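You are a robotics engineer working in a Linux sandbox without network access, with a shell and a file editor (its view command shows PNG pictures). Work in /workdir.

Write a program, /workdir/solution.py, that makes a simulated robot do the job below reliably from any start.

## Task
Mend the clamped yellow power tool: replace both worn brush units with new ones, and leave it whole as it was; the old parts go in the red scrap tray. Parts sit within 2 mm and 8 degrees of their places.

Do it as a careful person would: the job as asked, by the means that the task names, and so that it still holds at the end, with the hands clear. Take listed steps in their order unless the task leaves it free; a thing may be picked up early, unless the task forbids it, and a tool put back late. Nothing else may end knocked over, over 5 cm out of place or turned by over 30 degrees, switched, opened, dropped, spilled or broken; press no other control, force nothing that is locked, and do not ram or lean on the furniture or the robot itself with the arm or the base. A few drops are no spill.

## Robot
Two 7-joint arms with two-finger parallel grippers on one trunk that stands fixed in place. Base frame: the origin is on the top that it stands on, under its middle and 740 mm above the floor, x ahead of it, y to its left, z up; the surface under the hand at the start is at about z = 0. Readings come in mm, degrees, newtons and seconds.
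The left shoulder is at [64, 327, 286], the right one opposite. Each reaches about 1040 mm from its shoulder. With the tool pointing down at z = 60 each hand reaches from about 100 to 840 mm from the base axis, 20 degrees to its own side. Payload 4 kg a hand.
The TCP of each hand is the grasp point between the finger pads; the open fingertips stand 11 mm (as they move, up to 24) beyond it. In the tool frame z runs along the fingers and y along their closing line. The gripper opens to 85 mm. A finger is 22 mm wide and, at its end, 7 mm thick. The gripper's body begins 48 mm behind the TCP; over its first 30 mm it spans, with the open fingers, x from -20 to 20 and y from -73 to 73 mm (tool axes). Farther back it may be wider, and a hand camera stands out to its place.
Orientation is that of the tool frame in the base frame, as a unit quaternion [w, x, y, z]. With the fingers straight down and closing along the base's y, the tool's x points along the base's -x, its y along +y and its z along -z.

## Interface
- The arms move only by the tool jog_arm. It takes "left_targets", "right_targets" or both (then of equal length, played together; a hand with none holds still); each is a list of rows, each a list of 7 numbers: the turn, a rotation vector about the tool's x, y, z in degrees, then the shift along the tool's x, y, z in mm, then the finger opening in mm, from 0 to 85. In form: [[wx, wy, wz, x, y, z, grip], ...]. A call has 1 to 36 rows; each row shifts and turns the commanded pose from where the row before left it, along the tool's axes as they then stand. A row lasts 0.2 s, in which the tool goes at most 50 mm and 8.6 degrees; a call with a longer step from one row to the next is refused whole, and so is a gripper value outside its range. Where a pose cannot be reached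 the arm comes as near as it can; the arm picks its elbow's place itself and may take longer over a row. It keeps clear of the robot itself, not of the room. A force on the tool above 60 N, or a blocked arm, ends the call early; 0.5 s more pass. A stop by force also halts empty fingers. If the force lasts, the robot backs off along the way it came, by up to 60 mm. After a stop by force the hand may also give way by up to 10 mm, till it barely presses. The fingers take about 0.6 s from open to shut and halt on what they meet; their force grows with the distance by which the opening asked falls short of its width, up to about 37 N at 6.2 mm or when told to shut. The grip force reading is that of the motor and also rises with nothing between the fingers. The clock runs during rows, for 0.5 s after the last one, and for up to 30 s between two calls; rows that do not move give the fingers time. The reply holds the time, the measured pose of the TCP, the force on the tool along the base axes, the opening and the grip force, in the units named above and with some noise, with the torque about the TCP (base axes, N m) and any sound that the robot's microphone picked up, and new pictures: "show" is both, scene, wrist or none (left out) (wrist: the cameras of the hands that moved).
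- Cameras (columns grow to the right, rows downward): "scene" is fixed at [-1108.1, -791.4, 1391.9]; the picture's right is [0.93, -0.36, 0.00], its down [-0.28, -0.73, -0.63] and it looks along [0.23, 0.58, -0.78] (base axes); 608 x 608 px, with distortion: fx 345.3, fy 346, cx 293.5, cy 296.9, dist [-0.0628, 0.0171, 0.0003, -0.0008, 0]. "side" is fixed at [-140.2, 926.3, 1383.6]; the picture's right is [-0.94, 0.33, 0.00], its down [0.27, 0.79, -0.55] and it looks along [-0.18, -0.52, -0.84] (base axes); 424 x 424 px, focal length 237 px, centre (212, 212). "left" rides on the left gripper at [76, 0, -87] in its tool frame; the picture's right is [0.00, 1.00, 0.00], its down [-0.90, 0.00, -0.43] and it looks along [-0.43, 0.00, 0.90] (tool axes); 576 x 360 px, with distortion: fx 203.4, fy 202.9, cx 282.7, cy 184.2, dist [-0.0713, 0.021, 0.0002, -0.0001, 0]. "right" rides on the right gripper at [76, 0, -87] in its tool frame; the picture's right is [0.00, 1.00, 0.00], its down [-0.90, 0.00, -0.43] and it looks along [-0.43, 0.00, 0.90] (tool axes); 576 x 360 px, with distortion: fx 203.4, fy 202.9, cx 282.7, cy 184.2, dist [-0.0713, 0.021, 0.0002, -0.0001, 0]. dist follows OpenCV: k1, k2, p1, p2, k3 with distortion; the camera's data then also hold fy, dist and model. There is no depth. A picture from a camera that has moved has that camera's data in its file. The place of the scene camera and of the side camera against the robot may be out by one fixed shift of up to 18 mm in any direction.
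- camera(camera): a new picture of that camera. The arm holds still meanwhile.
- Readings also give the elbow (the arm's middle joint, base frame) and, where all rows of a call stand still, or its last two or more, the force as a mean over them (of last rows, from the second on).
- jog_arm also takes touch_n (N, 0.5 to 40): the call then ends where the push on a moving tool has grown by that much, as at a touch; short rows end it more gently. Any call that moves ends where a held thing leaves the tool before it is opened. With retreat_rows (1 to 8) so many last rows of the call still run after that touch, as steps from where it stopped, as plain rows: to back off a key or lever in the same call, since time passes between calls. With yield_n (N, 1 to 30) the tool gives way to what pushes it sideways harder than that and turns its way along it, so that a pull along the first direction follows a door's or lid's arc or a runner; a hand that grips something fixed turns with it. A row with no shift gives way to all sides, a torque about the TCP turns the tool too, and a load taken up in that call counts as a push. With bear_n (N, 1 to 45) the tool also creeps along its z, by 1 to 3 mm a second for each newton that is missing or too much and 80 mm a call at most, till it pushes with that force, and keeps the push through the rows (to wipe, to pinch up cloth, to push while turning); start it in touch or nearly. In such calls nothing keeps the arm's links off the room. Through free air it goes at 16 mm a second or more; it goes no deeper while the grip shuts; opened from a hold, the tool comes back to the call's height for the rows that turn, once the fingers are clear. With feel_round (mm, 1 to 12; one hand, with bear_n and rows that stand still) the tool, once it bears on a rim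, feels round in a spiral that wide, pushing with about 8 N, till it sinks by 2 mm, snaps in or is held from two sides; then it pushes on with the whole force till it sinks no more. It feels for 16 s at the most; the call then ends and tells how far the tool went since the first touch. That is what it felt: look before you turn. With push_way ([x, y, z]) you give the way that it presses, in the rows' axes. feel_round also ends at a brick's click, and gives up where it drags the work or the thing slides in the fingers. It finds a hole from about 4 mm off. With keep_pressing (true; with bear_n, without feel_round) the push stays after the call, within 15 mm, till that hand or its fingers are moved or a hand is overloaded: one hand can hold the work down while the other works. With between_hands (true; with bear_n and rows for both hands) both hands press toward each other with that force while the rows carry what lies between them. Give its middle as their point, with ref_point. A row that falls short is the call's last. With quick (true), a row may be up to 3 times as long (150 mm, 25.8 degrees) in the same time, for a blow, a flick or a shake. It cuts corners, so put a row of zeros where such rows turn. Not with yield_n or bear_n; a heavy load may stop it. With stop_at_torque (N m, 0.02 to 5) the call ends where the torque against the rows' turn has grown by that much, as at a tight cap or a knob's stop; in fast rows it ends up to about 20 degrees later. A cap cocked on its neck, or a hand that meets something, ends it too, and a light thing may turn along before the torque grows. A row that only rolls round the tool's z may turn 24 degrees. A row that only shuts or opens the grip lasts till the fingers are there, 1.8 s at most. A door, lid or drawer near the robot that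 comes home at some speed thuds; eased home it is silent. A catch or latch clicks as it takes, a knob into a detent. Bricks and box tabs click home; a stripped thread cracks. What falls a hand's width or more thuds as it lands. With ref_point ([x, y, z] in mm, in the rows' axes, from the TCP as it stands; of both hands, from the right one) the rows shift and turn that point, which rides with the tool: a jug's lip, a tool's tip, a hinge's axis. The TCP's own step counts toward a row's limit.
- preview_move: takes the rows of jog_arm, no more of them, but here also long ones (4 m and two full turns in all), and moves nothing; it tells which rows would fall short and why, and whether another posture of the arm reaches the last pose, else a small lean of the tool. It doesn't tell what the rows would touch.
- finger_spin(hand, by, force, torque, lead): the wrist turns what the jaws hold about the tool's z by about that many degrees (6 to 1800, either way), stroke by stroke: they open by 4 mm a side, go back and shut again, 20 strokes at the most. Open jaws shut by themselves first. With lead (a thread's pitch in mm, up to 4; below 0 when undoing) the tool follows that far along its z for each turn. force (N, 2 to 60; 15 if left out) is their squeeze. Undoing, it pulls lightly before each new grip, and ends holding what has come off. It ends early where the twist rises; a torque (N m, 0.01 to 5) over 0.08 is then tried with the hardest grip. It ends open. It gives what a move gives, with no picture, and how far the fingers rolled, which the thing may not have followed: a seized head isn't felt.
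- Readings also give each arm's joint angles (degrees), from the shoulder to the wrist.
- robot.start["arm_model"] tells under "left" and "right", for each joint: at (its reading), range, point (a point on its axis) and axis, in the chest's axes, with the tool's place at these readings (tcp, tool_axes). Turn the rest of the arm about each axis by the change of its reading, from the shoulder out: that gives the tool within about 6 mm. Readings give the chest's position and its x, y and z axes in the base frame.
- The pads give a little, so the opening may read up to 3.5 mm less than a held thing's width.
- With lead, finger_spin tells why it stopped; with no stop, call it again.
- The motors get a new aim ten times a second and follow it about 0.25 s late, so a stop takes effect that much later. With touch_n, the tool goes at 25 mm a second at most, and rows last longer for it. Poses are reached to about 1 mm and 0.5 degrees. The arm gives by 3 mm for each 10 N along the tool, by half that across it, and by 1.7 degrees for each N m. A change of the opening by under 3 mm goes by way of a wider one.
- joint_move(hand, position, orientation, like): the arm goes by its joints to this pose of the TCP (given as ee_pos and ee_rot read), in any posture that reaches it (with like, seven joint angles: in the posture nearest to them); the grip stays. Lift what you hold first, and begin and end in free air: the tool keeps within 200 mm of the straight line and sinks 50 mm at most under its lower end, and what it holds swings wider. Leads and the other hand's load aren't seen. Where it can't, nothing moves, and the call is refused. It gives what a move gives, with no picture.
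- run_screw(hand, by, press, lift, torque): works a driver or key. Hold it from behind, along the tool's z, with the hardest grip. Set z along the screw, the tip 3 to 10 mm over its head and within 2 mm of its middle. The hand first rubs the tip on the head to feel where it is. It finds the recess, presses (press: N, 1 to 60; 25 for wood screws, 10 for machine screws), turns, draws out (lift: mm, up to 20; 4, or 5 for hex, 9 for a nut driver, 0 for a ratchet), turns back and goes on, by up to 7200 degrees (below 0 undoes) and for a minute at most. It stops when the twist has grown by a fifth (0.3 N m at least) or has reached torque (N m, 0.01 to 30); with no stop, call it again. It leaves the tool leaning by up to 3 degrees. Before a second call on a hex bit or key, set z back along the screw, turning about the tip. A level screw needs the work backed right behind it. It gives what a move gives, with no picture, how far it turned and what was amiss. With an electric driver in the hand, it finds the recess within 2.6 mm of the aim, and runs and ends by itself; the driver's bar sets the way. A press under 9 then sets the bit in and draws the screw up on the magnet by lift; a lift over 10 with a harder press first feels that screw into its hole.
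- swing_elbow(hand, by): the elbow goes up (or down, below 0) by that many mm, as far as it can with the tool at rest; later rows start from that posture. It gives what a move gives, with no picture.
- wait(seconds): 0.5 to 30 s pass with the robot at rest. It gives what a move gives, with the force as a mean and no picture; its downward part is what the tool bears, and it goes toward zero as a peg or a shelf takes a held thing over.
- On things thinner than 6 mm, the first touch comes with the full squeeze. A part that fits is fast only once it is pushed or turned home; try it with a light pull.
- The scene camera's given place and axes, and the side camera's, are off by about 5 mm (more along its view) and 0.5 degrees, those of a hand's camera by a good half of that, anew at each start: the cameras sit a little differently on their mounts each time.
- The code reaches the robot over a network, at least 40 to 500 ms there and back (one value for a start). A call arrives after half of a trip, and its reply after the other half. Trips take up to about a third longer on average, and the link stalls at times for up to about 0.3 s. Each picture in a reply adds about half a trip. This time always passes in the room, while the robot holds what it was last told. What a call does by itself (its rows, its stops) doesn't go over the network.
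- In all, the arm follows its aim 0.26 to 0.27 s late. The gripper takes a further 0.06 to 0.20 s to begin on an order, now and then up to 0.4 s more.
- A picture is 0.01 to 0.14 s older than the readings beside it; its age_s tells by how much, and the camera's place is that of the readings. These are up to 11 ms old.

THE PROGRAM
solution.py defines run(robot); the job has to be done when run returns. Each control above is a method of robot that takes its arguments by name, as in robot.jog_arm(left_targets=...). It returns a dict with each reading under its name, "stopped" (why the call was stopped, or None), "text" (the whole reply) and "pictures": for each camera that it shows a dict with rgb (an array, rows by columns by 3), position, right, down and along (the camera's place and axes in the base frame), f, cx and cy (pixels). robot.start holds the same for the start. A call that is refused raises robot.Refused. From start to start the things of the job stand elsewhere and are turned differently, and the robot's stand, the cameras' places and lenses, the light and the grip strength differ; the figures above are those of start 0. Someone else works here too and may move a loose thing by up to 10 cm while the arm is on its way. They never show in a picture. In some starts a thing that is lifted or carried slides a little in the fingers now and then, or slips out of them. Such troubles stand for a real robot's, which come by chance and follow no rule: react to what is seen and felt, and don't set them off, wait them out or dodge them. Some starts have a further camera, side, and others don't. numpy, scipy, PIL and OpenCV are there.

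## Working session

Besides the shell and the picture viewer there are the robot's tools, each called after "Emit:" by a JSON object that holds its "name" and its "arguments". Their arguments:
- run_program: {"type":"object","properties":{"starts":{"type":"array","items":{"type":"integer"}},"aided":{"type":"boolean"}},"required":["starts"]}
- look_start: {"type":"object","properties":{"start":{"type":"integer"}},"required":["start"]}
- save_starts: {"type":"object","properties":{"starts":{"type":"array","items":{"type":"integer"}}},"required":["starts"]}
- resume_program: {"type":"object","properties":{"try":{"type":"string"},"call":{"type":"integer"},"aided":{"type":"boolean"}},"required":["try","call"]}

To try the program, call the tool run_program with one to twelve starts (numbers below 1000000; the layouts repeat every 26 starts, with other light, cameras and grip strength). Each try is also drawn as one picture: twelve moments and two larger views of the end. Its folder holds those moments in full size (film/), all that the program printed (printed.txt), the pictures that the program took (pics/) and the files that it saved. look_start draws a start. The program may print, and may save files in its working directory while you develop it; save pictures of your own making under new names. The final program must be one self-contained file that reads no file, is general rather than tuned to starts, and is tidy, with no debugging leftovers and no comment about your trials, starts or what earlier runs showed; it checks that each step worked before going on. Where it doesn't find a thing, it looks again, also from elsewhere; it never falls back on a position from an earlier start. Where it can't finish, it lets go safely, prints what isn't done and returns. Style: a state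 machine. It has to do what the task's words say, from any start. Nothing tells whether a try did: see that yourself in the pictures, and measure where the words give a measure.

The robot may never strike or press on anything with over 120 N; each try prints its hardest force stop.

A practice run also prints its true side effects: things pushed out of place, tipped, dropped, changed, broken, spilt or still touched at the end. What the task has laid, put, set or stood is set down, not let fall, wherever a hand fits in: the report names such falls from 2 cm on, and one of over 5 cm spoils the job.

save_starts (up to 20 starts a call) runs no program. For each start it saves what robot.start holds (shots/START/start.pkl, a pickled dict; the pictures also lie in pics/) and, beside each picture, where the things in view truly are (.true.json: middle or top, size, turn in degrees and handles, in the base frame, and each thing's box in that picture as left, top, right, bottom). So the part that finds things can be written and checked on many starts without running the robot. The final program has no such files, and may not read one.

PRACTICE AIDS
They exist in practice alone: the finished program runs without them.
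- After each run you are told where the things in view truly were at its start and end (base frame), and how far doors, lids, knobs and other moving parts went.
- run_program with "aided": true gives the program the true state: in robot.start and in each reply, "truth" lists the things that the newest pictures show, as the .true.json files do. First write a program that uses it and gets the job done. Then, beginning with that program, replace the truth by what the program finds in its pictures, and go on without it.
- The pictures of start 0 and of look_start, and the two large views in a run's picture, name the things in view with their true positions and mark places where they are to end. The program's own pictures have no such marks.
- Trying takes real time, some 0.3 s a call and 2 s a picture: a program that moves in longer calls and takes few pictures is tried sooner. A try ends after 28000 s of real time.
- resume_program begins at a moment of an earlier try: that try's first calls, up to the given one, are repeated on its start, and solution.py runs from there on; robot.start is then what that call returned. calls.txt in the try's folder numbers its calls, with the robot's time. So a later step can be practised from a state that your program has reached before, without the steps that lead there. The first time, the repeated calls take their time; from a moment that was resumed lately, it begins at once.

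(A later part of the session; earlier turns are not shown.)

```bash
cd /workdir; cat src/a_base.py src/b_vision.py
```

```text
"""Replaces both brush units of the clamped angle grinder, with the right arm and the camera on it.

Lengths are in mm and angles in degrees; a pose is a 4 x 4 matrix in the base frame unless said otherwise.
"""
import collections
import contextlib
import functools
import itertools

import cv2
import numpy as np
from numpy.linalg import inv, norm
from scipy.optimize import least_squares
from scipy.spatial.transform import Rotation, Slerp
from scipy.special import ndtr


# ---------------------------------------------------------------- geometry

def vec(*values):
    return np.array(values, float)


def unit(v):
    return v / norm(v, axis=-1, keepdims=True)


def turn(*degrees):
    return Rotation.from_rotvec(degrees, degrees=True).as_matrix()


def rotvec(R):
    return Rotation.from_matrix(R[:3, :3]).as_rotvec(degrees=True)


def pose(place=(0, 0, 0), R=np.eye(3)):
    T = np.eye(4)
    T[:3, :3], T[:3, 3] = R, place
    return T


def apply(T, points):
    return np.asarray(points, float) @ T[:3, :3].T + T[:3, 3]


def raised(T, by):
    return pose((0, 0, by)) @ T


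def gap(a, b):
    """The distance and the angle between two poses."""
    return norm(a[:3, 3] - b[:3, 3]), norm(rotvec(inv(a) @ b))


def grid(xs, ys, z):
    return np.stack(np.meshgrid(xs, ys, [z], indexing='ij'), -1)[:, :, 0].astype(float)


def slant(T):
    """By how much a tool points away from straight down."""
    return np.degrees(np.arccos(np.clip(-T[2, 2], -1, 1)))


def tilt(T):
    """By how much a thing is off upright."""
    return 180 - slant(T)


class Shape:
    """A thing made of boxes, each given by its low and its high corner in the thing's own frame."""

    def __init__(self, *boxes):
        self.boxes = [(vec(*low), vec(*high)) for low, high in boxes]
        self.corners = np.array([corner for box in self.boxes for corner in itertools.product(*zip(*box))])
        self.middle = (self.corners.min(0) + self.corners.max(0)) / 2

    def resting(self, R, spot):
        """The pose in which it rests on a spot when turned by R."""
        middle = R @ self.middle
        return pose(spot - (middle[0], middle[1], (self.corners @ R[2]).min()), R)

    def spot(self, T):
        """The spot that it rests on in the pose T."""
        return np.r_[apply(T, self.middle)[:2], apply(T, self.corners)[:, 2].min()]

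    def distance(self, points):
        return np.min([norm(points - np.clip(points, low, high), axis=-1) for low, high in self.boxes], 0)

    def faces(self, eye):
        """The faces seen from a place in the thing's frame, box by box from the back to the front."""
        def order(a, b):
            (low_a, high_a), (low_b, high_b) = self.boxes[a], self.boxes[b]
            k = int(np.argmax(np.r_[low_b - high_a, low_a - high_b]))
            return np.sign(high_a[k] - eye[k] if k < 3 else eye[k - 3] - high_b[k - 3])

        layers = []
        for index in sorted(range(len(self.boxes)), key=functools.cmp_to_key(order)):
            low, high = self.boxes[index]
            quads = []
            for axis in range(3):
                u, v = (axis + 1) % 3, (axis + 2) % 3
                if not low[axis] <= eye[axis] <= high[axis] and min((high - low)[[u, v]]) > 0.1:
                    quad = np.tile(np.clip(eye, low, high), (4, 1))
                    quad[:, u], quad[:, v] = (low[u], high[u], high[u], low[u]), (low[v], low[v], high[v], high[v])
                    quads.append(quad if eye[axis] < low[axis] else quad[::-1])
            if quads:
                layers.append((index, np.array(quads)))
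        return layers

    def paint(self, view, T, pixels, blur, layers=None):
        """How much of each pixel each face fills, the box that each face belongs to, and whether it lies level."""
        layers = layers or self.faces(apply(inv(T), view.eye))
        faces = apply(T, np.concatenate([quads for _, quads in layers]))
        corners = view.project(faces)
        along = unit(np.roll(corners, -1, 1) - corners + 1e-9)
        inward = np.stack([-along[..., 1], along[..., 0]], -1)
        inside = ndtr((inward @ pixels.T - (inward * corners).sum(-1)[..., None]) / blur)
        fill = np.clip(inside[:, :2] + inside[:, 2:] - 1, 0, 1).prod(1)
        first = 0
        for _, quads in layers:
            fill[:first] *= np.clip(1 - fill[first:first + len(quads)].sum(0), 0, 1)
            first += len(quads)
        return fill.T, [index for index, quads in layers for _ in quads], np.ptp(faces[..., 2], axis=1) < 1


class Kind(Shape):
    """A thing to look for. Each part is a box, its colour, and the colours that it may show where it faces up."""

    def __init__(self, name, *parts):
        super().__init__(*[part[:2] for part in parts])
        self.name = name
        self.colours = vec(*[part[2] for part in parts])
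        self.lit = vec(*itertools.product(*[part[3:] or part[2:] for part in parts]))


# ---------------------------------------------------------------- the things of the job

WOOD, RED, BRASS = (150, 125, 88), (160, 32, 36), (130, 98, 34)
GREY, SOOT, BLACK = (95, 92, 86), (58, 54, 50), (38, 38, 38)

# A brush unit's origin is on top of it, over the middle of its body; x points to the carbon.
NEW = Kind('new brush unit',
           ((-6, -7.8, -24.5), (6, 7.8, -8), GREY, GREY, (215, 210, 198)),
           ((-2.3, -7.8, -8), (6, 7.8, -0.01), BRASS, (225, 180, 70)),
           ((-2.3, -7.8, -0.01), (6, 7.8, 0), BRASS, (160, 122, 42), (235, 195, 85), (255, 250, 200)),
           ((6, -3, -8), (6.01, 3, -1.2), BLACK),
           ((6, -3.9, -18.2), (8.7, 3.9, -10.9), BLACK))
WORN = Kind('worn brush unit', ((-6, -7.8, -24.5), (6, 7.8, -8), SOOT), ((-2.3, -7.8, -8), (6, 7.8, 0), SOOT))
TRAY = Kind('scrap tray', ((-55, -42.5, -22), (55, 42.5, 0), RED))
TRAY_FLOOR = 4

# The cover's origin is the middle of its top; x follows the arrow on its label, to the grinder's head.
COVER = Kind('tail cover',
             ((-44.5, -27, -26.3), (44.5, 27, -0.03), (205, 145, 30)),
             ((-21, -11, -0.03), (29, 11, -0.02), (65, 82, 80)),
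             ((-18, -9, -0.02), (14, 9, -0.01), (165, 168, 155)),
             ((17, -4, -0.02), (24, 4, -0.01), (235, 230, 210)))
LABEL = Shape(((-21, -11, -0.01), (29, 11, 0)))
TROUGH = Shape(((-44.5, -28, -5), (44.5, 28, -2)),          # the cover as it looks from below
               ((-44.5, -28, -26.3), (44.5, -25, -5)), ((-44.5, 25, -26.3), (44.5, 28, -5)))
COVER_CROWN = 2.4           # a fingertip meets the cover this far below the label's level
TAIL_LEVEL = 56             # height over the bench of the rim that the cover sits on

# The grinder (board, body, clamp, disc) and its two seated brush units, in the frame of its shut cover.
GRINDER = Shape(((-46, -54, -83), (250, 54, -67)), ((-50, -36, -67), (245, 36, 6)),
                ((75, -50, -67), (100, 50, -22)), ((145, -64, 6), (275, 64, 32)))
POCKETS = [pose((11.3, -18.5, -11.4), turn(0, 0, 90)), pose((11.3, 18.5, -11.4), turn(0, 0, -90))]

UPRIGHT = [np.eye(3)]
UPSIDE_DOWN = [turn(180, 0, 0)]
ANY_SIDE = UPRIGHT + [turn(90, 0, 0), turn(-90, 0, 0), turn(0, 90, 0), turn(0, -90, 0)] + UPSIDE_DOWN
STANCES = {COVER: UPRIGHT + UPSIDE_DOWN, NEW: ANY_SIDE, WORN: ANY_SIDE, TRAY: UPRIGHT}


# ---------------------------------------------------------------- vision

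class View:
    """A picture of the hand's camera, placed by the hand's pose and the camera's pose on the hand."""

    def __init__(self, picture, hand, mount):
        self.rgb, self.hand = picture['rgb'], hand
        self.K = vec((picture['f'], 0, picture['cx'] - 0.5),
                     (0, picture.get('fy', picture['f']), picture['cy'] - 0.5), (0, 0, 1))
        self.dist = vec(*picture.get('dist', np.zeros(5)))
        self.gain = np.clip(np.median(self.rgb[:len(self.rgb) // 2, :, 2]) / WOOD[2], 0.7, 2.5)
        self.remount(mount)

    def remount(self, mount):
        T = self.hand @ mount
        self.R, self.eye = T[:3, :3], T[:3, 3]

    def exposed(self, colours):
        return np.minimum(self.gain * np.asarray(colours), 255)

    def project(self, points):
        q = (np.asarray(points, float) - self.eye) @ self.R
        x, y = np.moveaxis(np.clip(q[..., :2] / np.maximum(q[..., 2:], 1e-3), -3, 3), -1, 0)
        k1, k2, p1, p2, k3 = self.dist
        r = x * x + y * y
        s = 1 + r * (k1 + r * (k2 + r * k3))
        x, y = x * s + 2 * p1 * x * y + p2 * (r + 2 * x * x), y * s + 2 * p2 * x * y + p1 * (r + 2 * y * y)
        return np.stack([x, y], -1) * self.K.diagonal()[:2] + self.K[:2, 2]

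    def bearings(self, pixels):
        flat = cv2.undistortPointsIter(np.asarray(pixels, float).reshape(-1, 1, 2), self.K, self.dist, None, None,
                                       (cv2.TERM_CRITERIA_COUNT, 20, 0)).reshape(-1, 2)
        return unit(np.c_[flat, np.ones(len(flat))])

    def on_level(self, pixel, z):
        ray = self.R @ self.bearings(pixel)[0]
        return self.eye + ray * (z - self.eye[2]) / min(ray[2], -1e-3)

    def sample(self, points):
        """The colours at a grid of points; black where they are out of sight."""
        uv = self.project(points).astype(np.float32)
        return cv2.remap(self.rgb, uv[..., 0], uv[..., 1], cv2.INTER_CUBIC)

    def colour(self, T, xs, ys):
        """The median colour of a patch of the plane z = 0 of the pose T."""
        return np.median(self.sample(apply(T, grid(np.linspace(*xs, 7), np.linspace(*ys, 7), 0))), (0, 1))


def matched(views):
    """For each two views that overlap: both of them, and the bearings in each of the features that they share."""
    sift = cv2.SIFT_create(contrastThreshold=0.015, enable_precise_upscale=True)
    found = []
    for view in views:
        keys, descriptors = sift.detectAndCompute(cv2.cvtColor(view.rgb, cv2.COLOR_RGB2GRAY), None)
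        if len(keys) > 1:
            found.append((view, view.bearings([key.pt for key in keys]), descriptors))
    pairs = []
    for (a, rays_a, of_a), (b, rays_b, of_b) in itertools.combinations(found, 2):
        good = [m for m, rival in cv2.BFMatcher().knnMatch(of_a, of_b, k=2) if m.distance < 0.7 * rival.distance]
        rays_a, rays_b = rays_a[[m.queryIdx for m in good]], rays_b[[m.trainIdx for m in good]]
        off_hand = norm(rays_a - rays_b, axis=1) > 0.02
        if off_hand.sum() >= 5 and norm(a.eye - b.eye) > 25:
            pairs.append((a, b, rays_a[off_hand], rays_b[off_hand]))
    return pairs


def calibrate(views, mount):
    """The camera's pose on the hand that makes the views agree, and how many matched features bear it out."""
    pairs = matched(views)
    if not pairs:
        return mount, 0

    def misses(x):
        """By how many pixels each pair of matched rays fails to meet."""
        for view in views:
            view.remount(mount @ pose(x[:3], turn(*x[3:])))
        out = []
        for a, b, rays_a, rays_b in pairs:
            rays_a, rays_b = rays_a @ a.R.T, rays_b @ b.R.T
            across_a, across_b = np.cross(b.eye - a.eye, rays_a), np.cross(b.eye - a.eye, rays_b)
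            out.append(a.K[0, 0] * (across_a * rays_b).sum(1) / np.sqrt((across_a ** 2 + across_b ** 2).sum(1)))
        return np.concatenate(out)

    x = np.zeros(6)
    for scale in (3., 0.7, 0.2):
        x = least_squares(misses, x, loss='cauchy', f_scale=scale).x
    return mount @ pose(x[:3], turn(*x[3:])), int((np.abs(misses(x)) < 0.5).sum())


def tones(rgb):
    """Brightness, yellowness and redness on a log scale, so that the light only adds a constant."""
    return (np.log(rgb + 12.) @ vec((0.2, 0.5, 1), (0.2, 0.5, -1), (0.2, -1, 0))).astype(np.float32)


def distinct(hits, kind):
    """Of (likeness, pose) pairs that lie on one another, the best one; the best of all comes first."""
    kept = []
    for likeness, T in sorted(hits, key=lambda hit: -hit[0]):
        if all(norm(kind.spot(T) - kind.spot(other)) > 0.6 * norm(np.ptp(kind.corners, axis=0)) for _, other in kept):
            kept.append((likeness, T))
    return kept


def match(view, kind, spot, reach, least, yaw_step=15, stances=None):
    """The resting poses within reach of a spot whose drawing is at least so much like the picture."""
    play = np.abs(view.project(spot + reach * vec((1, 0, 0), (0, 1, 0))) - view.project(spot)).max(0)
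    span = np.ptp(view.project(spot + kind.corners), axis=0).max()
    step = int(np.clip(span / 20, 1, 8))
    border = max(2.5, 11 * view.K[0, 0] / norm(spot - view.eye) / step)
    height, width = np.array(view.rgb.shape[:2]) // step
    scene = tones(cv2.resize(view.rgb[:height * step, :width * step], (width, height), interpolation=cv2.INTER_AREA))
    ground = view.exposed(WOOD)
    hits = []
    for stance, yaw in itertools.product(stances or STANCES[kind], range(0, 360, yaw_step)):
        T = kind.resting(turn(0, 0, yaw) @ stance, spot)
        corners = view.project(apply(T, kind.corners)) / step
        low, high = np.floor(corners.min(0) - border).astype(int), np.ceil(corners.max(0) + border).astype(int)
        start = np.maximum(low - play / step, 0).astype(int)
        stop = np.minimum(high + play / step, (width, height)).astype(int)
        if (stop - start < high - low).any():
            continue
        pixels = np.mgrid[low[1]:high[1], low[0]:high[0]][::-1].reshape(2, -1).T * step + (step - 1) / 2
        fill, owner, level = kind.paint(view, T, pixels, 0.4 + 0.5 * step)
        colours = view.exposed(np.where(level[:, None], kind.lit[:, owner], kind.colours[owner]))
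        drawings = tones(fill @ (colours - ground) + ground).reshape(-1, *(high - low)[::-1], 3)
        window = scene[start[1]:stop[1], start[0]:stop[0]]
        likeness = np.max([cv2.matchTemplate(window, drawing, cv2.TM_CCOEFF_NORMED) for drawing in drawings], 0)
        middle = apply(T, kind.middle)
        while likeness.max() >= least:
            _, best, _, at = cv2.minMaxLoc(likeness)
            seen = view.on_level(view.project(middle) + (start + at - low) * step, middle[2])
            hits.append((best, pose(seen - middle) @ T))
            cv2.circle(likeness, at, int(0.6 * span / step) + 1, -1, -1)
    return distinct(hits, kind)


def scan(view, kind, level, least):
    """Like match, for a thing that stands upright anywhere on a level that the view shows beyond the fingers."""
    height, width = view.rgb.shape[:2]
    hits = []
    for pixel in itertools.product(np.linspace(0.07, 0.93, 9) * width, np.linspace(0.09, 0.55, 4) * height):
        spot = view.on_level(pixel, level)
        far = norm(spot - view.eye)
        if far < 1.7 * (view.eye[2] - level):
            hits += match(view, kind, spot, 0.19 * far, least, yaw_step=30, stances=UPRIGHT)
    return distinct(hits, kind)


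def changes(before, now, kind):
    """The spots of about a kind's size in which two views from one place show the bench differently."""
    cell = 2
    spots = grid(np.arange(-100, 520, cell), np.arange(-620, 480, cell), 6)
    old, new = before.sample(spots), now.sample(spots)
    in_sight = cv2.erode(np.uint8(old.any(-1) & new.any(-1)), np.ones((13, 13), np.uint8))
    unlike = norm(cv2.GaussianBlur(tones(new) - tones(old), None, 1.2), axis=-1) > 0.18
    _, _, stats, middles = cv2.connectedComponentsWithStats(
        cv2.morphologyEx(in_sight * unlike, cv2.MORPH_OPEN, np.ones((3, 3), np.uint8)))
    sizes = stats[:, cv2.CC_STAT_AREA] * cell ** 2 / np.prod(np.sort(np.ptp(kind.corners, axis=0))[1:])
    return [vec(*spots[0, 0, :2] + cell * middle[::-1], 0) for middle in middles[(0.2 < sizes) & (sizes < 4)]]


class Patch:
    """The pixels of a view on a thing and a margin round it, taken as flat faces before a smooth ground."""

    def __init__(self, view, shape, T, margin, mix):
        self.view, self.shape = view, shape
        self.layers = shape.faces(apply(inv(T), view.eye))
        corners = view.project(apply(T, shape.corners))
        size = view.rgb.shape[1::-1]
        low = np.clip(corners.min(0) - margin - 2, 0, size).astype(int)
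        high = np.clip(corners.max(0) + margin + 3, 0, size).astype(int)
        pixels = np.mgrid[low[0]:high[0], low[1]:high[1]].reshape(2, -1).T
        filled = shape.paint(view, T, pixels, abs(margin), self.layers)[0].sum(1)
        self.pixels = pixels[filled > (0.16 if margin > 0 else 0.84)]
        self.values = view.rgb[self.pixels[:, 1], self.pixels[:, 0]] @ mix
        self.ramp = np.c_[np.ones(len(self.pixels)), (self.pixels - corners.mean(0)) / 20]

    def misfit(self, T, blur):
        """What the best colours leave unexplained; faces of one box are kept alike."""
        fill, owner, _ = self.shape.paint(self.view, T, self.pixels, blur, self.layers)
        A = np.c_[fill @ np.eye(len(self.shape.boxes))[owner], (1 - fill.sum(1))[:, None] * self.ramp, fill]
        ridge = np.r_[np.full(A.shape[1] - len(owner), 1e-3), np.full(len(owner), 2.)]
        return (A @ np.linalg.solve(A.T @ A + np.diag(ridge), A.T @ self.values) - self.values).ravel()

    def contrast(self):
        return (self.values - self.ramp @ np.linalg.lstsq(self.ramp, self.values, rcond=None)[0]).ravel()


def fit(views, shape, T, play, margin=3., mix=np.eye(3) - 0.6 * np.outer(WOOD, WOOD) / np.dot(WOOD, WOOD)):
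    """Refines a pose and tells what share of the pictures' contrast it explains.

    play is the error to expect along and about each of the thing's axes, 0 where there is none. mix turns rgb
    into the channels to compare; by default it plays down the shadows on the bench.
    """
    free = np.flatnonzero(play)

    def placed(x):
        change = np.zeros(6)
        change[free] = x[:-1]
        return T @ pose(change[:3], turn(*change[3:]))

    def misfit(x):
        return np.concatenate([patch.misfit(placed(x), x[-1]) for patch in patches] + [12 * x[:-1] / vec(*play)[free]])

    x = np.r_[np.zeros(len(free)), 1.]
    bounds = np.r_[np.full(len(free), -25), 0.45], np.r_[np.full(len(free), 25), 2.]
    for _ in range(3):
        patches = [Patch(view, shape, placed(x), margin, mix) for view in views]
        patches = [patch for patch in patches if len(patch.pixels) > 30]
        if not patches:
            return T, 0.
        x = least_squares(misfit, x, bounds=bounds, loss='soft_l1', f_scale=8., ftol=1e-4, max_nfev=20).x
    return placed(x), 1 - (misfit(x) ** 2).sum() / (1 + sum((patch.contrast() ** 2).sum() for patch in patches))


def refine(views, kind, T, play):
    """Like fit. The cover's label gives its place and which way it points; upside down its ends look alike."""
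    def arrow(T):
        return sum(view.colour(T, (18, 21), (-3, 3))[1] - view.colour(T, (24, 27), (side * 6, side * 8))[1]
                   for view in views for side in (1, -1))

    if kind is not COVER:
        return fit(views, kind, T, play)
    if tilt(T) > 90:
        T, explained = fit(views, TROUGH, T, (3, 3, 0, 0, 0, 8), mix=vec((0.3,), (0,), (-1,)))
        return max(T, T @ pose(R=turn(0, 0, 180)), key=lambda T: T[0, 0]), explained
    T, explained = fit(views, LABEL, T, play, margin=5., mix=vec((1,), (0,), (-1,)))
    return max(T, T @ pose(2 * LABEL.middle * (1, 0, 0), turn(0, 0, 180)), key=arrow), explained


class Bench:
    """What views from high above tell of the bench ahead of the robot's feet."""

    CELL = 3
    SPOTS = grid(np.arange(150, 660, CELL), np.arange(-660, 660, CELL), 0)

    def __init__(self, views, home):
        bare = known = False
        for view in views:
            shades = tones(view.sample(self.SPOTS))
            unlike = np.abs(shades - np.median(shades[:70, 100:-100], (0, 1)))
            bare |= (unlike < (0.3, 0.17, 0.24)).all(-1)
            known |= (unlike < (0.55, 0.12, 0.2)).all(-1)
            for share in np.linspace(0, 0.27, 8):
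                known |= GRINDER.distance(apply(inv(home), self.SPOTS + share * (view.eye - self.SPOTS))) < 8
        areas = cv2.connectedComponents(np.uint8(self.depth(known) > 12))[1]
        open_bench = self.depth((areas == 0) | ~np.isin(areas, areas[0])) < 14
        open_bench[0] = True
        large = self.depth(self.depth(~open_bench) < 45) < 55
        behind_front = cv2.dilate(np.float32(self.CELL * large * np.cumsum(large, 0)), np.ones((1, 17)))
        self.height = np.minimum(4 * behind_front, 290)             # large things may be as tall as a leaflet stand
        self.room = self.depth(np.pad(bare, 1))[1:-1, 1:-1]         # the width of bare wood round each spot

    def depth(self, mask):
        return self.CELL * cv2.distanceTransform(mask.astype(np.uint8), cv2.DIST_L2, 5)

    def clearance(self, points):
        """How far points keep above the large things."""
        cells = ((points - self.SPOTS[0, 0])[..., :2] // self.CELL).astype(int)
        height = self.height[tuple(np.clip(cells, 0, np.subtract(self.height.shape, 1)).T)] * (cells[..., 0] >= 0)
        return np.where(height > 0, points[..., 2] - height, np.inf).min()


def content(view, home, pocket):
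    """What a pocket shows: a brass cap brighter than the housing, a grey one, or the yellow housing in shadow."""
    cap, housing = view.colour(home @ pocket, (-0.5, 4.2), (-5, 5)), view.colour(home, (50, 62), (-10, 10))
    if cap[1] > 0.85 * housing[1]:
        return 'new'
    return 'worn' if cap[0] < 1.9 * cap[2] else 'empty'


def soot(view, tray):
    """The square millimetres of the scrap tray that look dark and not red."""
    cells = apply(tray, grid(np.arange(-50, 51), np.arange(-38, 39), -10))
    red, green, _ = np.moveaxis(view.sample(cells).astype(float), -1, 0)
    return cells[(red < 0.6 * np.median(red)) & (red < 1.8 * green)]
```

```bash
cd /workdir; cat src/c_arm.py src/d_skills.py
```

```text
# ---------------------------------------------------------------- the arm

DOWN = np.diag([-1., 1., -1.])          # the tool's axes with the fingers down, closing along the base's y
ON_TOP = np.diag([1., -1., -1.])        # the axes of a thing held from above, in the tool's frame
FINGERTIP = 24.1                        # how far the shut fingers reach beyond the TCP
POSTS = vec((64, -327), (0, 0), (64, 327))      # where the arms and the trunk stand
SHOULDER = vec(64, -334, 286)
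FOLDED = 255                            # the wrist, 310 behind the TCP, can come no nearer to the shoulder
AHEAD = 520                             # the hand keeps within this x, clear of the wall behind the bench
WRIST = [(45 * np.cos(a), 45 * np.sin(a), z) for a in np.arange(8) * np.pi / 4 for z in (-90, -140, -190)]
HAND = np.r_[grid((-20, 20), np.linspace(-73, 73, 7), -48).reshape(-1, 3), WRIST,
             Shape(((58, -22, -105), (94, 22, -75))).corners]


class Trouble(Exception):
    """A step did not work out."""


class OutOfReach(Trouble):
    """The arm has no way to a pose."""


class NotFound(Trouble):
    """A thing was not seen from anywhere."""


class Slipped(Trouble):
    """What was held has left the fingers."""

    def __init__(self, kind):
        super().__init__(f'the {kind.name} has left the fingers')
        self.kind = kind


class Arm:
    """The right arm. aim is the pose that it was last told, pose the one that it reads."""

    def __init__(self, robot):
        self.robot = robot
        self.read(robot.start)
        self.aim, self.grip = self.pose, 85.
        self.load = self.held = self.narrowest = None   # the kind in the fingers, its pose in the tool, its least width
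        picture = robot.start['pictures']['right']
        u, _, v = np.linalg.svd(vec(picture['right'], picture['down'], picture['along']).T)
        self.mount = inv(self.pose) @ pose(picture['position'], u @ v)

    def read(self, reply):
        self.pose = pose(reply['right_ee_pos'], Rotation.from_quat(np.roll(reply['right_ee_rot'], -1)).as_matrix())
        self.opening, self.squeeze = reply['right_opening'], reply['right_grasp_force']

    def look(self):
        return View(self.robot.camera(camera='right')['pictures']['right'], self.pose, self.mount)

    def rows(self, way):
        steps = [inv(a) @ b for a, b in zip([self.aim, *way], way)]
        return [[*rotvec(step).tolist(), *step[:3, 3].tolist(), float(self.grip)] for step in steps]

    def preview(self, way):
        return self.robot.preview_move(right_targets=self.rows(way))['text']

    def jog(self, way, **options):
        """Makes one call and tells whether it was stopped."""
        reply = self.robot.jog_arm(right_targets=self.rows(way), **options)
        self.read(reply)
        miss = inv(way[-1]) @ self.pose
        if reply['stopped'] or np.greater(gap(way[-1], self.pose), (3.5, 2.)).any():
            self.aim = self.pose
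        elif way[-1] is not self.aim:
            self.aim = way[-1] @ pose(0.25 * miss[:3, 3], turn(*0.25 * rotvec(miss)))
        if self.load and (self.squeeze < 6 or self.opening < self.narrowest - 1.5):
            lost, self.load = self.load, None
            raise Slipped(lost)
        return bool(reply['stopped'])

    def paced(self, way, pace):
        """Poses along a way, one for each row: at most pace apart, and ever closer towards the end."""
        way = np.array([self.aim, *way])
        lengths = [max(np.multiply(gap(a, b), (1, pace / 8))) + 1e-3 for a, b in zip(way, way[1:])]
        marks = np.cumsum([0] + lengths)
        sizes = []
        while sum(sizes) < marks[-1]:
            sizes.append(min(pace, 1.5 * 1.8 ** len(sizes)))
        at = np.minimum(np.cumsum(sizes[::-1]) / sum(sizes), 1) * marks[-1]
        places = np.transpose([np.interp(at, marks, way[:, k, 3]) for k in range(3)])
        return list(map(pose, places, Slerp(marks, Rotation.from_matrix(way[:, :3, :3]))(at).as_matrix()))

    def follow(self, way, pace, **options):
        """Goes along a way, in as many calls as it takes, and tells whether it was stopped."""
        poses = self.paced(way, pace)
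        return any(self.jog(poses[first:first + 36], **options) for first in range(0, len(poses), 36))

    def move(self, *way, pace=35):
        """Goes along a way through free air; if it is held up, it goes back."""
        if all(max(gap(self.aim, T)) < 0.7 for T in way):
            return
        way = [self.aim, *way]
        if self.follow(way[1:], pace) or np.greater(gap(way[-1], self.pose), (8, 4)).any():
            passed = max(1, np.argmin([sum(gap(T, self.pose)) for T in way]))
            self.follow(way[:passed][::-1], pace / 2)
            raise OutOfReach('the arm was held up on its way')

    def touch(self, goal, force, pace=4):
        """Goes towards a pose until it meets that force; tells how far short of the pose it ends."""
        way = unit(goal[:3, 3] - self.aim[:3, 3])
        self.follow([goal], pace, touch_n=force)
        return (goal - self.pose)[:3, 3] @ way

    def descend(self, goal):
        """Goes straight to a pose; downwards it feels its way."""
        start = self.aim
        if start[2, 3] < goal[2, 3] + 3:
            self.move(goal)
        elif self.touch(goal, 8, pace=5) > 3:
            self.move(start, pace=12)
            raise OutOfReach('the hand met something on its way down')

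    def feel_round(self):
        self.jog([self.aim] * 4, bear_n=10, feel_round=4)
        self.aim = self.pose

    def back_off(self, by, pace=12):
        self.move(self.aim @ pose((0, 0, -by)), pace=pace)

    def set_fingers(self, opening):
        self.load = None
        if opening != self.grip:
            self.grip = opening
            self.jog([self.aim] * 3)

    def let_go(self):
        self.set_fingers(min(self.opening + 16, 85))
        self.back_off(30)

    def grasp(self, kind, held, narrowest, widest):
        """Shuts the fingers and tells whether they hold a thing of that width; if not, they open again."""
        before = self.grip
        self.set_fingers(max(narrowest - 8, 2))
        self.jog([self.aim] * 2)
        if self.squeeze > 8 and narrowest < self.opening < widest:
            self.load, self.held, self.narrowest = kind, held, narrowest
        else:
            self.set_fingers(before)
        return self.load is not None

    def outline(self):
        """Points on the hand and on what it holds, in the tool's frame."""
        half = self.opening / 2 + 8
        fingers = Shape(((-11, -half, -25), (11, half, FINGERTIP))).corners
        return np.vstack([HAND, fingers] + ([apply(self.held, self.load.corners)] if self.load else []))


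# ---------------------------------------------------------------- grips

# tool is the tool's pose in the thing's frame, held the thing's pose in the tool once the pads have squared it.
Grip = collections.namedtuple('Grip', 'tool held narrowest widest')

COVER_GRIP = pose((0, 0, -4.4), ON_TOP)
UNIT_GRIP = pose((2.5, 0, 16), ON_TOP)


def cover_grips(T):
    """Ways to take the cover by its sides, those that are fit for closing it first."""
    tools = [inv(COVER_GRIP) @ pose(R=turn(0, pitch, 0)) for pitch in (0, 12, -12)]
    tools += [pose(COVER.middle, turn(0, 0, side) @ turn(0, pitch, 0) @ ON_TOP) @ pose((0, 0, -14))
              for pitch, side in itertools.product((0, -45, -90, 180, 135), (0, 180))]
    return [Grip(tool, inv(tool), 50, 62) for tool in tools if slant(T @ tool) < 50]


def unit_grips(T):
    """Ways to take a brush unit from the bench, those that are fit for seating it first."""
    grips = []
    for pitch, side, roll in itertools.product((0, 45, -45, 90, -90, 135, -135), (0, 180, 90, -90),
                                               (0, 10, -10, 18, -18, 25, -25)):
        tip, narrowest = ((-2.5, 0, -8.1), 13) if pitch == side == 0 else ((0, 0, -14), 10)
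        square, tool = [pose(tip, turn(0, 0, side) @ turn(0, pitch, 0) @ turn(angle, 0, 0) @ ON_TOP)
                        @ pose((0, 0, -FINGERTIP)) for angle in (0, roll)]
        if slant(T @ tool) < 50 and abs((T @ square)[2, 1]) < 0.3:
            headroom = apply(T @ tool, grid((-11, 11), (-20, 20), FINGERTIP))[..., 2].min() - NEW.spot(T)[2]
            back = pose((0, 0, max(0, 1.5 - headroom) / (T @ tool)[2, 2]))
            grips.append(Grip(tool @ back, inv(square @ back), narrowest, 19))
    return grips


def scrap_grips(T):
    """Ways to pick up a worn unit however it lies; the pads square it as they shut."""
    heading = np.degrees(np.arctan2(*T[1::-1, np.argmin(abs(T[2, :3]) + (0.1, 0.1, 0))]))
    grips = []
    for lean, yaw in itertools.product((0, -18, 18, -35, 35), (0, 180, 90, 270, 45, 135, 225, 315)):
        tip = WORN.spot(T) + (0, 0, 1.5 + 11 * abs(np.sin(np.radians(lean))))
        tool = inv(T) @ pose(tip, turn(0, 0, heading + yaw) @ turn(0, lean, 0) @ ON_TOP) @ pose((0, 0, -FINGERTIP))
        grips.append(Grip(tool, inv(tool), 9.5, 30))
    return grips


def pocket_grips():
    """A seated unit is taken by its cap, with the camera over either side of it."""
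    return [Grip(tool, inv(tool), 11, 19) for tool in (inv(UNIT_GRIP) @ pose(R=turn(0, 0, yaw)) for yaw in (0, 180))]


GRIPS = {COVER: cover_grips, NEW: unit_grips, WORN: scrap_grips}
OPENING = {COVER: 72, NEW: 32, WORN: 42}        # how wide the fingers are as they come down round a loose thing


def leanings(T, angles):
    """A pose leant about its origin by these angles, first the ways that take the wrist off the robot's body."""
    def room(leant):
        return norm(apply(leant, (0, 0, -150))[:2] - POSTS, axis=1).min()

    for angle in angles:
        axes = np.arange(8 if angle else 1) * np.pi / 4
        turns = [turn(angle * np.cos(axis), angle * np.sin(axis), 0) for axis in axes]
        yield from sorted((pose(T[:3, 3], R @ T[:3, :3]) for R in turns), key=room, reverse=True)[:4]


def turnings(start, goal, shares):
    """Ways to turn the tool: its z takes the shortest arc, and it rolls either way round, evenly, late or early."""
    arc = unit(np.cross(start[:, 2], goal[:, 2]) + 1e-9) * np.degrees(np.arccos(min(start[:, 2] @ goal[:, 2], 1)))
    roll = rotvec(start.T @ turn(*-arc) @ goal)[2]
    ways = list(itertools.product((shares, 2 * shares - 1, 2 * shares), (roll, roll - 360 * np.sign(roll))))
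    for timing, angle in ways if abs(roll) > 45 else ways[:1]:
        yield [turn(*share * arc) @ start @ turn(0, 0, part * angle) for share, part in zip(shares, timing.clip(0, 1))]


# ---------------------------------------------------------------- skills

# Pairs of poses to search from: high over the bench, and looking back at what stands by the robot's feet.
HIGH_LOOKOUTS = [[pose((x, y + shift, 330), DOWN) for shift in (40, -40)]
                 for x, y in ((230, -20), (420, -20), (250, -330), (250, 220))]
BACK_LOOKOUT = [pose((115, y, 215), turn(roll, 15, 0) @ ON_TOP) for y, roll in ((-10, 10), (75, 0))]


class Skills:
    """Getting about, finding things, taking and leaving them."""

    def __init__(self, robot):
        self.arm = Arm(robot)
        self.home = None                                        # the shut cover's pose, which places the grinder
        self.bench = None
        self.places = {COVER: [], NEW: [], WORN: [], TRAY: []}  # the spots where each kind was last seen
        self.untouched = []                                     # views from lookouts before anything was moved
        self.misses = []                                        # the spots that did not turn out as they looked
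        self.trail = []                                         # the poses that the hand has looked from

    def clearance(self, points):
        """How near points come to the grinder and to the large things on the bench."""
        if self.home is None:
            return np.inf
        return min(GRINDER.distance(apply(inv(self.home), points)).min(), self.bench.clearance(points))

    def fits(self, T):
        """Whether a pose leaves room for the hand and for the elbow."""
        outline, wrist = apply(T, self.arm.outline()), apply(T, (0, 0, -310))
        return (self.clearance(np.vstack([outline, wrist - (0, 0, 60)])) > 4 and apply(T, HAND)[:, 2].min() > 12
                and max(*outline[:, 0], wrist[0] + 50) < AHEAD and norm(wrist - SHOULDER) > FOLDED)

    def better_grips(self, kind, T):
        """The grips on a thing that there is room for and that are nearer to its top than the last one."""
        return sorted((grip for grip in GRIPS[kind](T) if slant(grip.tool) < slant(self.arm.held) - 30
                       and self.fits(T @ grip.tool)), key=lambda grip: slant(grip.tool))

    def missed(self, spot, within):
        return sum(norm(miss[:2] - spot[:2]) < within for miss in self.misses)

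    def routes(self, goal):
        """Ways from above the hand to above a pose, in front of the trunk, each one level and then staying low."""
        start, outline = self.arm.aim, self.arm.outline()
        shares = np.linspace(0, 1, 17)
        places = np.outer(1 - shares, start[:2, 3]) + np.outer(shares, goal[:2, 3])
        radius = min(*norm(places[[0, -1]], axis=1), 170)
        places[1:-1, 0] = np.maximum(places[1:-1, 0], np.sqrt(np.maximum(radius ** 2 - places[1:-1, 1] ** 2, 0)))
        apart = norm(places - places[:, None], axis=-1)
        for turns in turnings(start[:3, :3], goal[:3, :3], shares):
            way = [pose((*place, 0), R) for place, R in zip(places, turns)]
            lowest = max(min(start[2, 3], goal[2, 3]), 110 if np.greater(gap(way[0], way[-1]), (80, 45)).any() else 0)
            floors = [next(level for level in itertools.count(lowest, 6)
                           if self.clearance(apply(raised(T, level), outline)) >= 12) for T in way]
            high, low = max(start[2, 3], goal[2, 3], *floors), (floors - np.maximum(apart - 15, 0)).max(1)
            yield [raised(T, high) for T in way]
            if low.min() < high - 15:
                yield list(map(raised, way, low))

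    def go(self, goals, above=0., opening=None):
        """Goes to so far above the first of these poses that is in reach, and tells which that is."""
        arm = self.arm
        for index, goal in enumerate(goals):
            stop = raised(goal, above)
            for way in self.routes(stop):
                verdict = arm.preview([*way, stop, goal])
                if 'no clear posture' in verdict:
                    break
                if 'every row is in reach' in verdict:
                    arm.move(way[0])
                    if opening is not None:
                        arm.set_fingers(opening)
                    arm.move(*way[1:])
                    arm.descend(stop)
                    return index
        raise OutOfReach('the place is out of reach')

    def look_from(self, goals, opening=None):
        self.go(goals, opening=opening)
        self.trail.append(self.arm.aim)
        return self.arm.look()

    def look_at(self, spot, far):
        """A view of a spot, from that far off or else from further."""
        return self.look_from(filter(self.fits, (
            T @ pose((-35, 0, -far - more)) for more, yaw in itertools.product((0, 40, 80), (0, -90))
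            for T in leanings(pose(spot, turn(0, 0, yaw) @ DOWN), (0, 22)))))

    def views_from(self, poses):
        """A view from each of the poses that is in reach."""
        views = []
        for T in poses:
            with contextlib.suppress(OutOfReach):
                views.append(self.look_from([T], None if self.arm.load else 85))
        return views

    def credible(self, view, kind, hits, least):
        """The hits that are not far off, hidden or part of something else, marked down for misses near them."""
        others = [spot for other in (TRAY, COVER) if other is not kind for spot in self.places[other][:1]]
        kept = []
        for likeness, T in hits:
            middle = apply(T, kind.middle)
            sight_line = np.linspace(middle, middle + 70 * (view.eye - middle) / (view.eye - middle)[2], 15)
            hidden = (middle[2] < TAIL_LEVEL or tilt(T) > 45) and self.clearance(sight_line) <= 0
            apart = all(norm(middle - spot) > 56 for spot in others)
            likeness -= 0.1 * self.missed(middle, 15)
            if likeness >= least and norm(middle) < 620 and apart and not hidden:
                kept.append((likeness, T))
        return distinct(kept, kind)

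    def suggested(self, views, kind):
        """The spots where far views seem to show a kind, first those that they agree on best.

        From afar, what is dark or has fallen over can be told from the bench's marks only by its being new there.
        """
        def support(spot):
            return sum(likeness - 0.5 for likeness, T in hits if norm(kind.spot(T) - spot) < 12)

        hits = []
        for view in views:
            seen = [] if kind is WORN else scan(view, kind, 0, 0.5)
            for before in self.untouched:
                if max(gap(before.hand, view.hand)) < 5:
                    seen += [(likeness + 0.2, T) for spot in changes(before, view, kind)
                             for likeness, T in match(view, kind, spot, 15, 0.3, yaw_step=30)]
            hits += self.credible(view, kind, seen, 0.5)
        spots = sorted((kind.spot(T) for _, T in distinct(hits, kind)), key=support, reverse=True)
        return [spot for spot in spots[:3] if support(spot) > 0.07]

    def leads(self, kind):
        """Spots to look at: where a kind was last seen, then wherever wider views suggest."""
        while self.places[kind]:
            yield self.places[kind][0]
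            last = self.places[kind].pop(0)
            if kind is not WORN:
                with contextlib.suppress(OutOfReach):
                    yield from self.suggested([self.look_at(last, 220)], kind)
        for lookout in [HIGH_LOOKOUTS[0], BACK_LOOKOUT] + ([] if kind is WORN else HIGH_LOOKOUTS[1:]):
            yield from self.suggested(self.views_from(lookout), kind)

    def locate(self, kind):
        """A close view of a kind, and the poses that it shows it in: clearly near a lead, or fairly right at it."""
        for spot in self.leads(kind):
            with contextlib.suppress(OutOfReach):
                view = self.look_at(spot, 95)
                for reach, least in (20 if kind is WORN else 60, 0.6), (12, 0.48):
                    if hits := self.credible(view, kind, match(view, kind, spot, reach, least), least):
                        self.places[kind] = ([kind.spot(T) for _, T in hits]
                                             + [old for old in self.places[kind] if norm(old - spot) > reach])
                        return view, [T for _, T in hits]
        raise NotFound(f'no {kind.name} is to be seen')

    def examine(self, kind, T, earlier):
        """The exact pose of a thing right under the hand, from a new view and an earlier one."""
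        view = self.arm.look()
        for _, seen in match(view, kind, kind.spot(T), 14, 0.48, yaw_step=10)[:1]:
            seen, explained = refine([earlier, view], kind, seen, (3, 3, 3, *8 * abs(seen[2, :3]).round()))
            if explained > 0.55:
                return seen
        self.misses.append(kind.spot(T))
        raise Trouble(f'the {kind.name} is not where it was seen')

    def take(self, kind, hover, in_the_open):
        """Finds a loose thing, grasps it and lifts it off its ground; in the open every grip has room."""
        arm = self.arm
        view, found = self.locate(kind)
        for _ in range(3):
            options = [(T, grip) for grips in itertools.zip_longest(*map(GRIPS[kind], found))
                       for T, grip in zip(found, grips) if grip]
            roomy = [(T, grip) for T, grip in options if in_the_open or self.fits(T @ grip.tool)]
            options = roomy + options if kind is COVER else roomy
            try:
                seen, grip = options[self.go([T @ grip.tool for T, grip in options], hover, OPENING[kind])]
            except OutOfReach:
                self.misses += map(kind.spot, found)
                raise
            found = [T := self.examine(kind, seen, view)]
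            if gap(T, seen)[1] < 20:
                break
        else:
            raise Trouble(f'the views disagree on how the {kind.name} lies')
        self.reach_for(kind, T, grip, hover)
        upward = abs(T[2, :3]).round()
        there, explained = refine([arm.look()], kind, T, (*2 - 2 * upward, *4 * upward))
        if explained < 0.4 or gap(there, T)[0] > 4:
            raise Trouble(f'the {kind.name} is not between the fingers')
        self.seize(kind, T, grip)
        arm.move(raised(arm.aim, 14), pace=4)

    def pick_up(self, kind, T, grips):
        """Takes a thing whose pose is known with the first of these grips that there is room for."""
        grips = [grip for grip in grips if self.fits(T @ grip.tool)]
        grip = grips[self.go([T @ grip.tool for grip in grips], 20, OPENING[kind])]
        self.reach_for(kind, T, grip, 20)
        self.seize(kind, T, grip)
        self.arm.move(raised(self.arm.aim, 14), pace=4)

    def reach_for(self, kind, T, grip, hover):
        """Brings the open fingers round a thing; one that lies over can be gripped above a low rim next to it."""
        self.arm.move(raised(T @ grip.tool, hover), pace=8)
        if self.arm.touch(T @ grip.tool, 4) > (7 if tilt(T) > 45 else 3):
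            self.misses.append(kind.spot(T))
            raise Trouble(f'the fingers met something on their way to the {kind.name}')

    def seize(self, kind, T, grip):
        """Shuts the fingers on a thing in the pose T, which centres it between them."""
        off = (inv(self.arm.pose) @ T - inv(grip.tool))[:3, 3] * (1, 0, 1)
        if not self.arm.grasp(kind, pose(off) @ grip.held, grip.narrowest, grip.widest):
            self.misses.append(kind.spot(T))
            raise Trouble(f'the fingers did not get hold of the {kind.name}')
        self.places[kind] = [spot for spot in self.places[kind] if norm(spot - kind.spot(T)) > 20]

    def set_down(self, goals):
        """Lowers what is held until it touches, at the first of these poses that is in reach; gives its pose."""
        arm = self.arm
        goal = goals[self.go(goals, 22)]
        if not 1.5 < arm.touch(raised(goal, -22), 3, pace=3) < 32:
            self.misses.append(goal[:3, 3])
            raise Trouble(f'the {arm.load.name} did not meet the ground where it should')
        arm.let_go()
        return goal @ arm.held

    def press(self, goals, force):
        """Presses with shut fingers at the first of these poses in reach; tells how far above it they stop."""
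        goal = goals[self.go(goals, 10, opening=0)]
        proud = self.arm.touch(raised(goal, -5), force, pace=1.5) - 5
        self.arm.back_off(12)
        return proud
```

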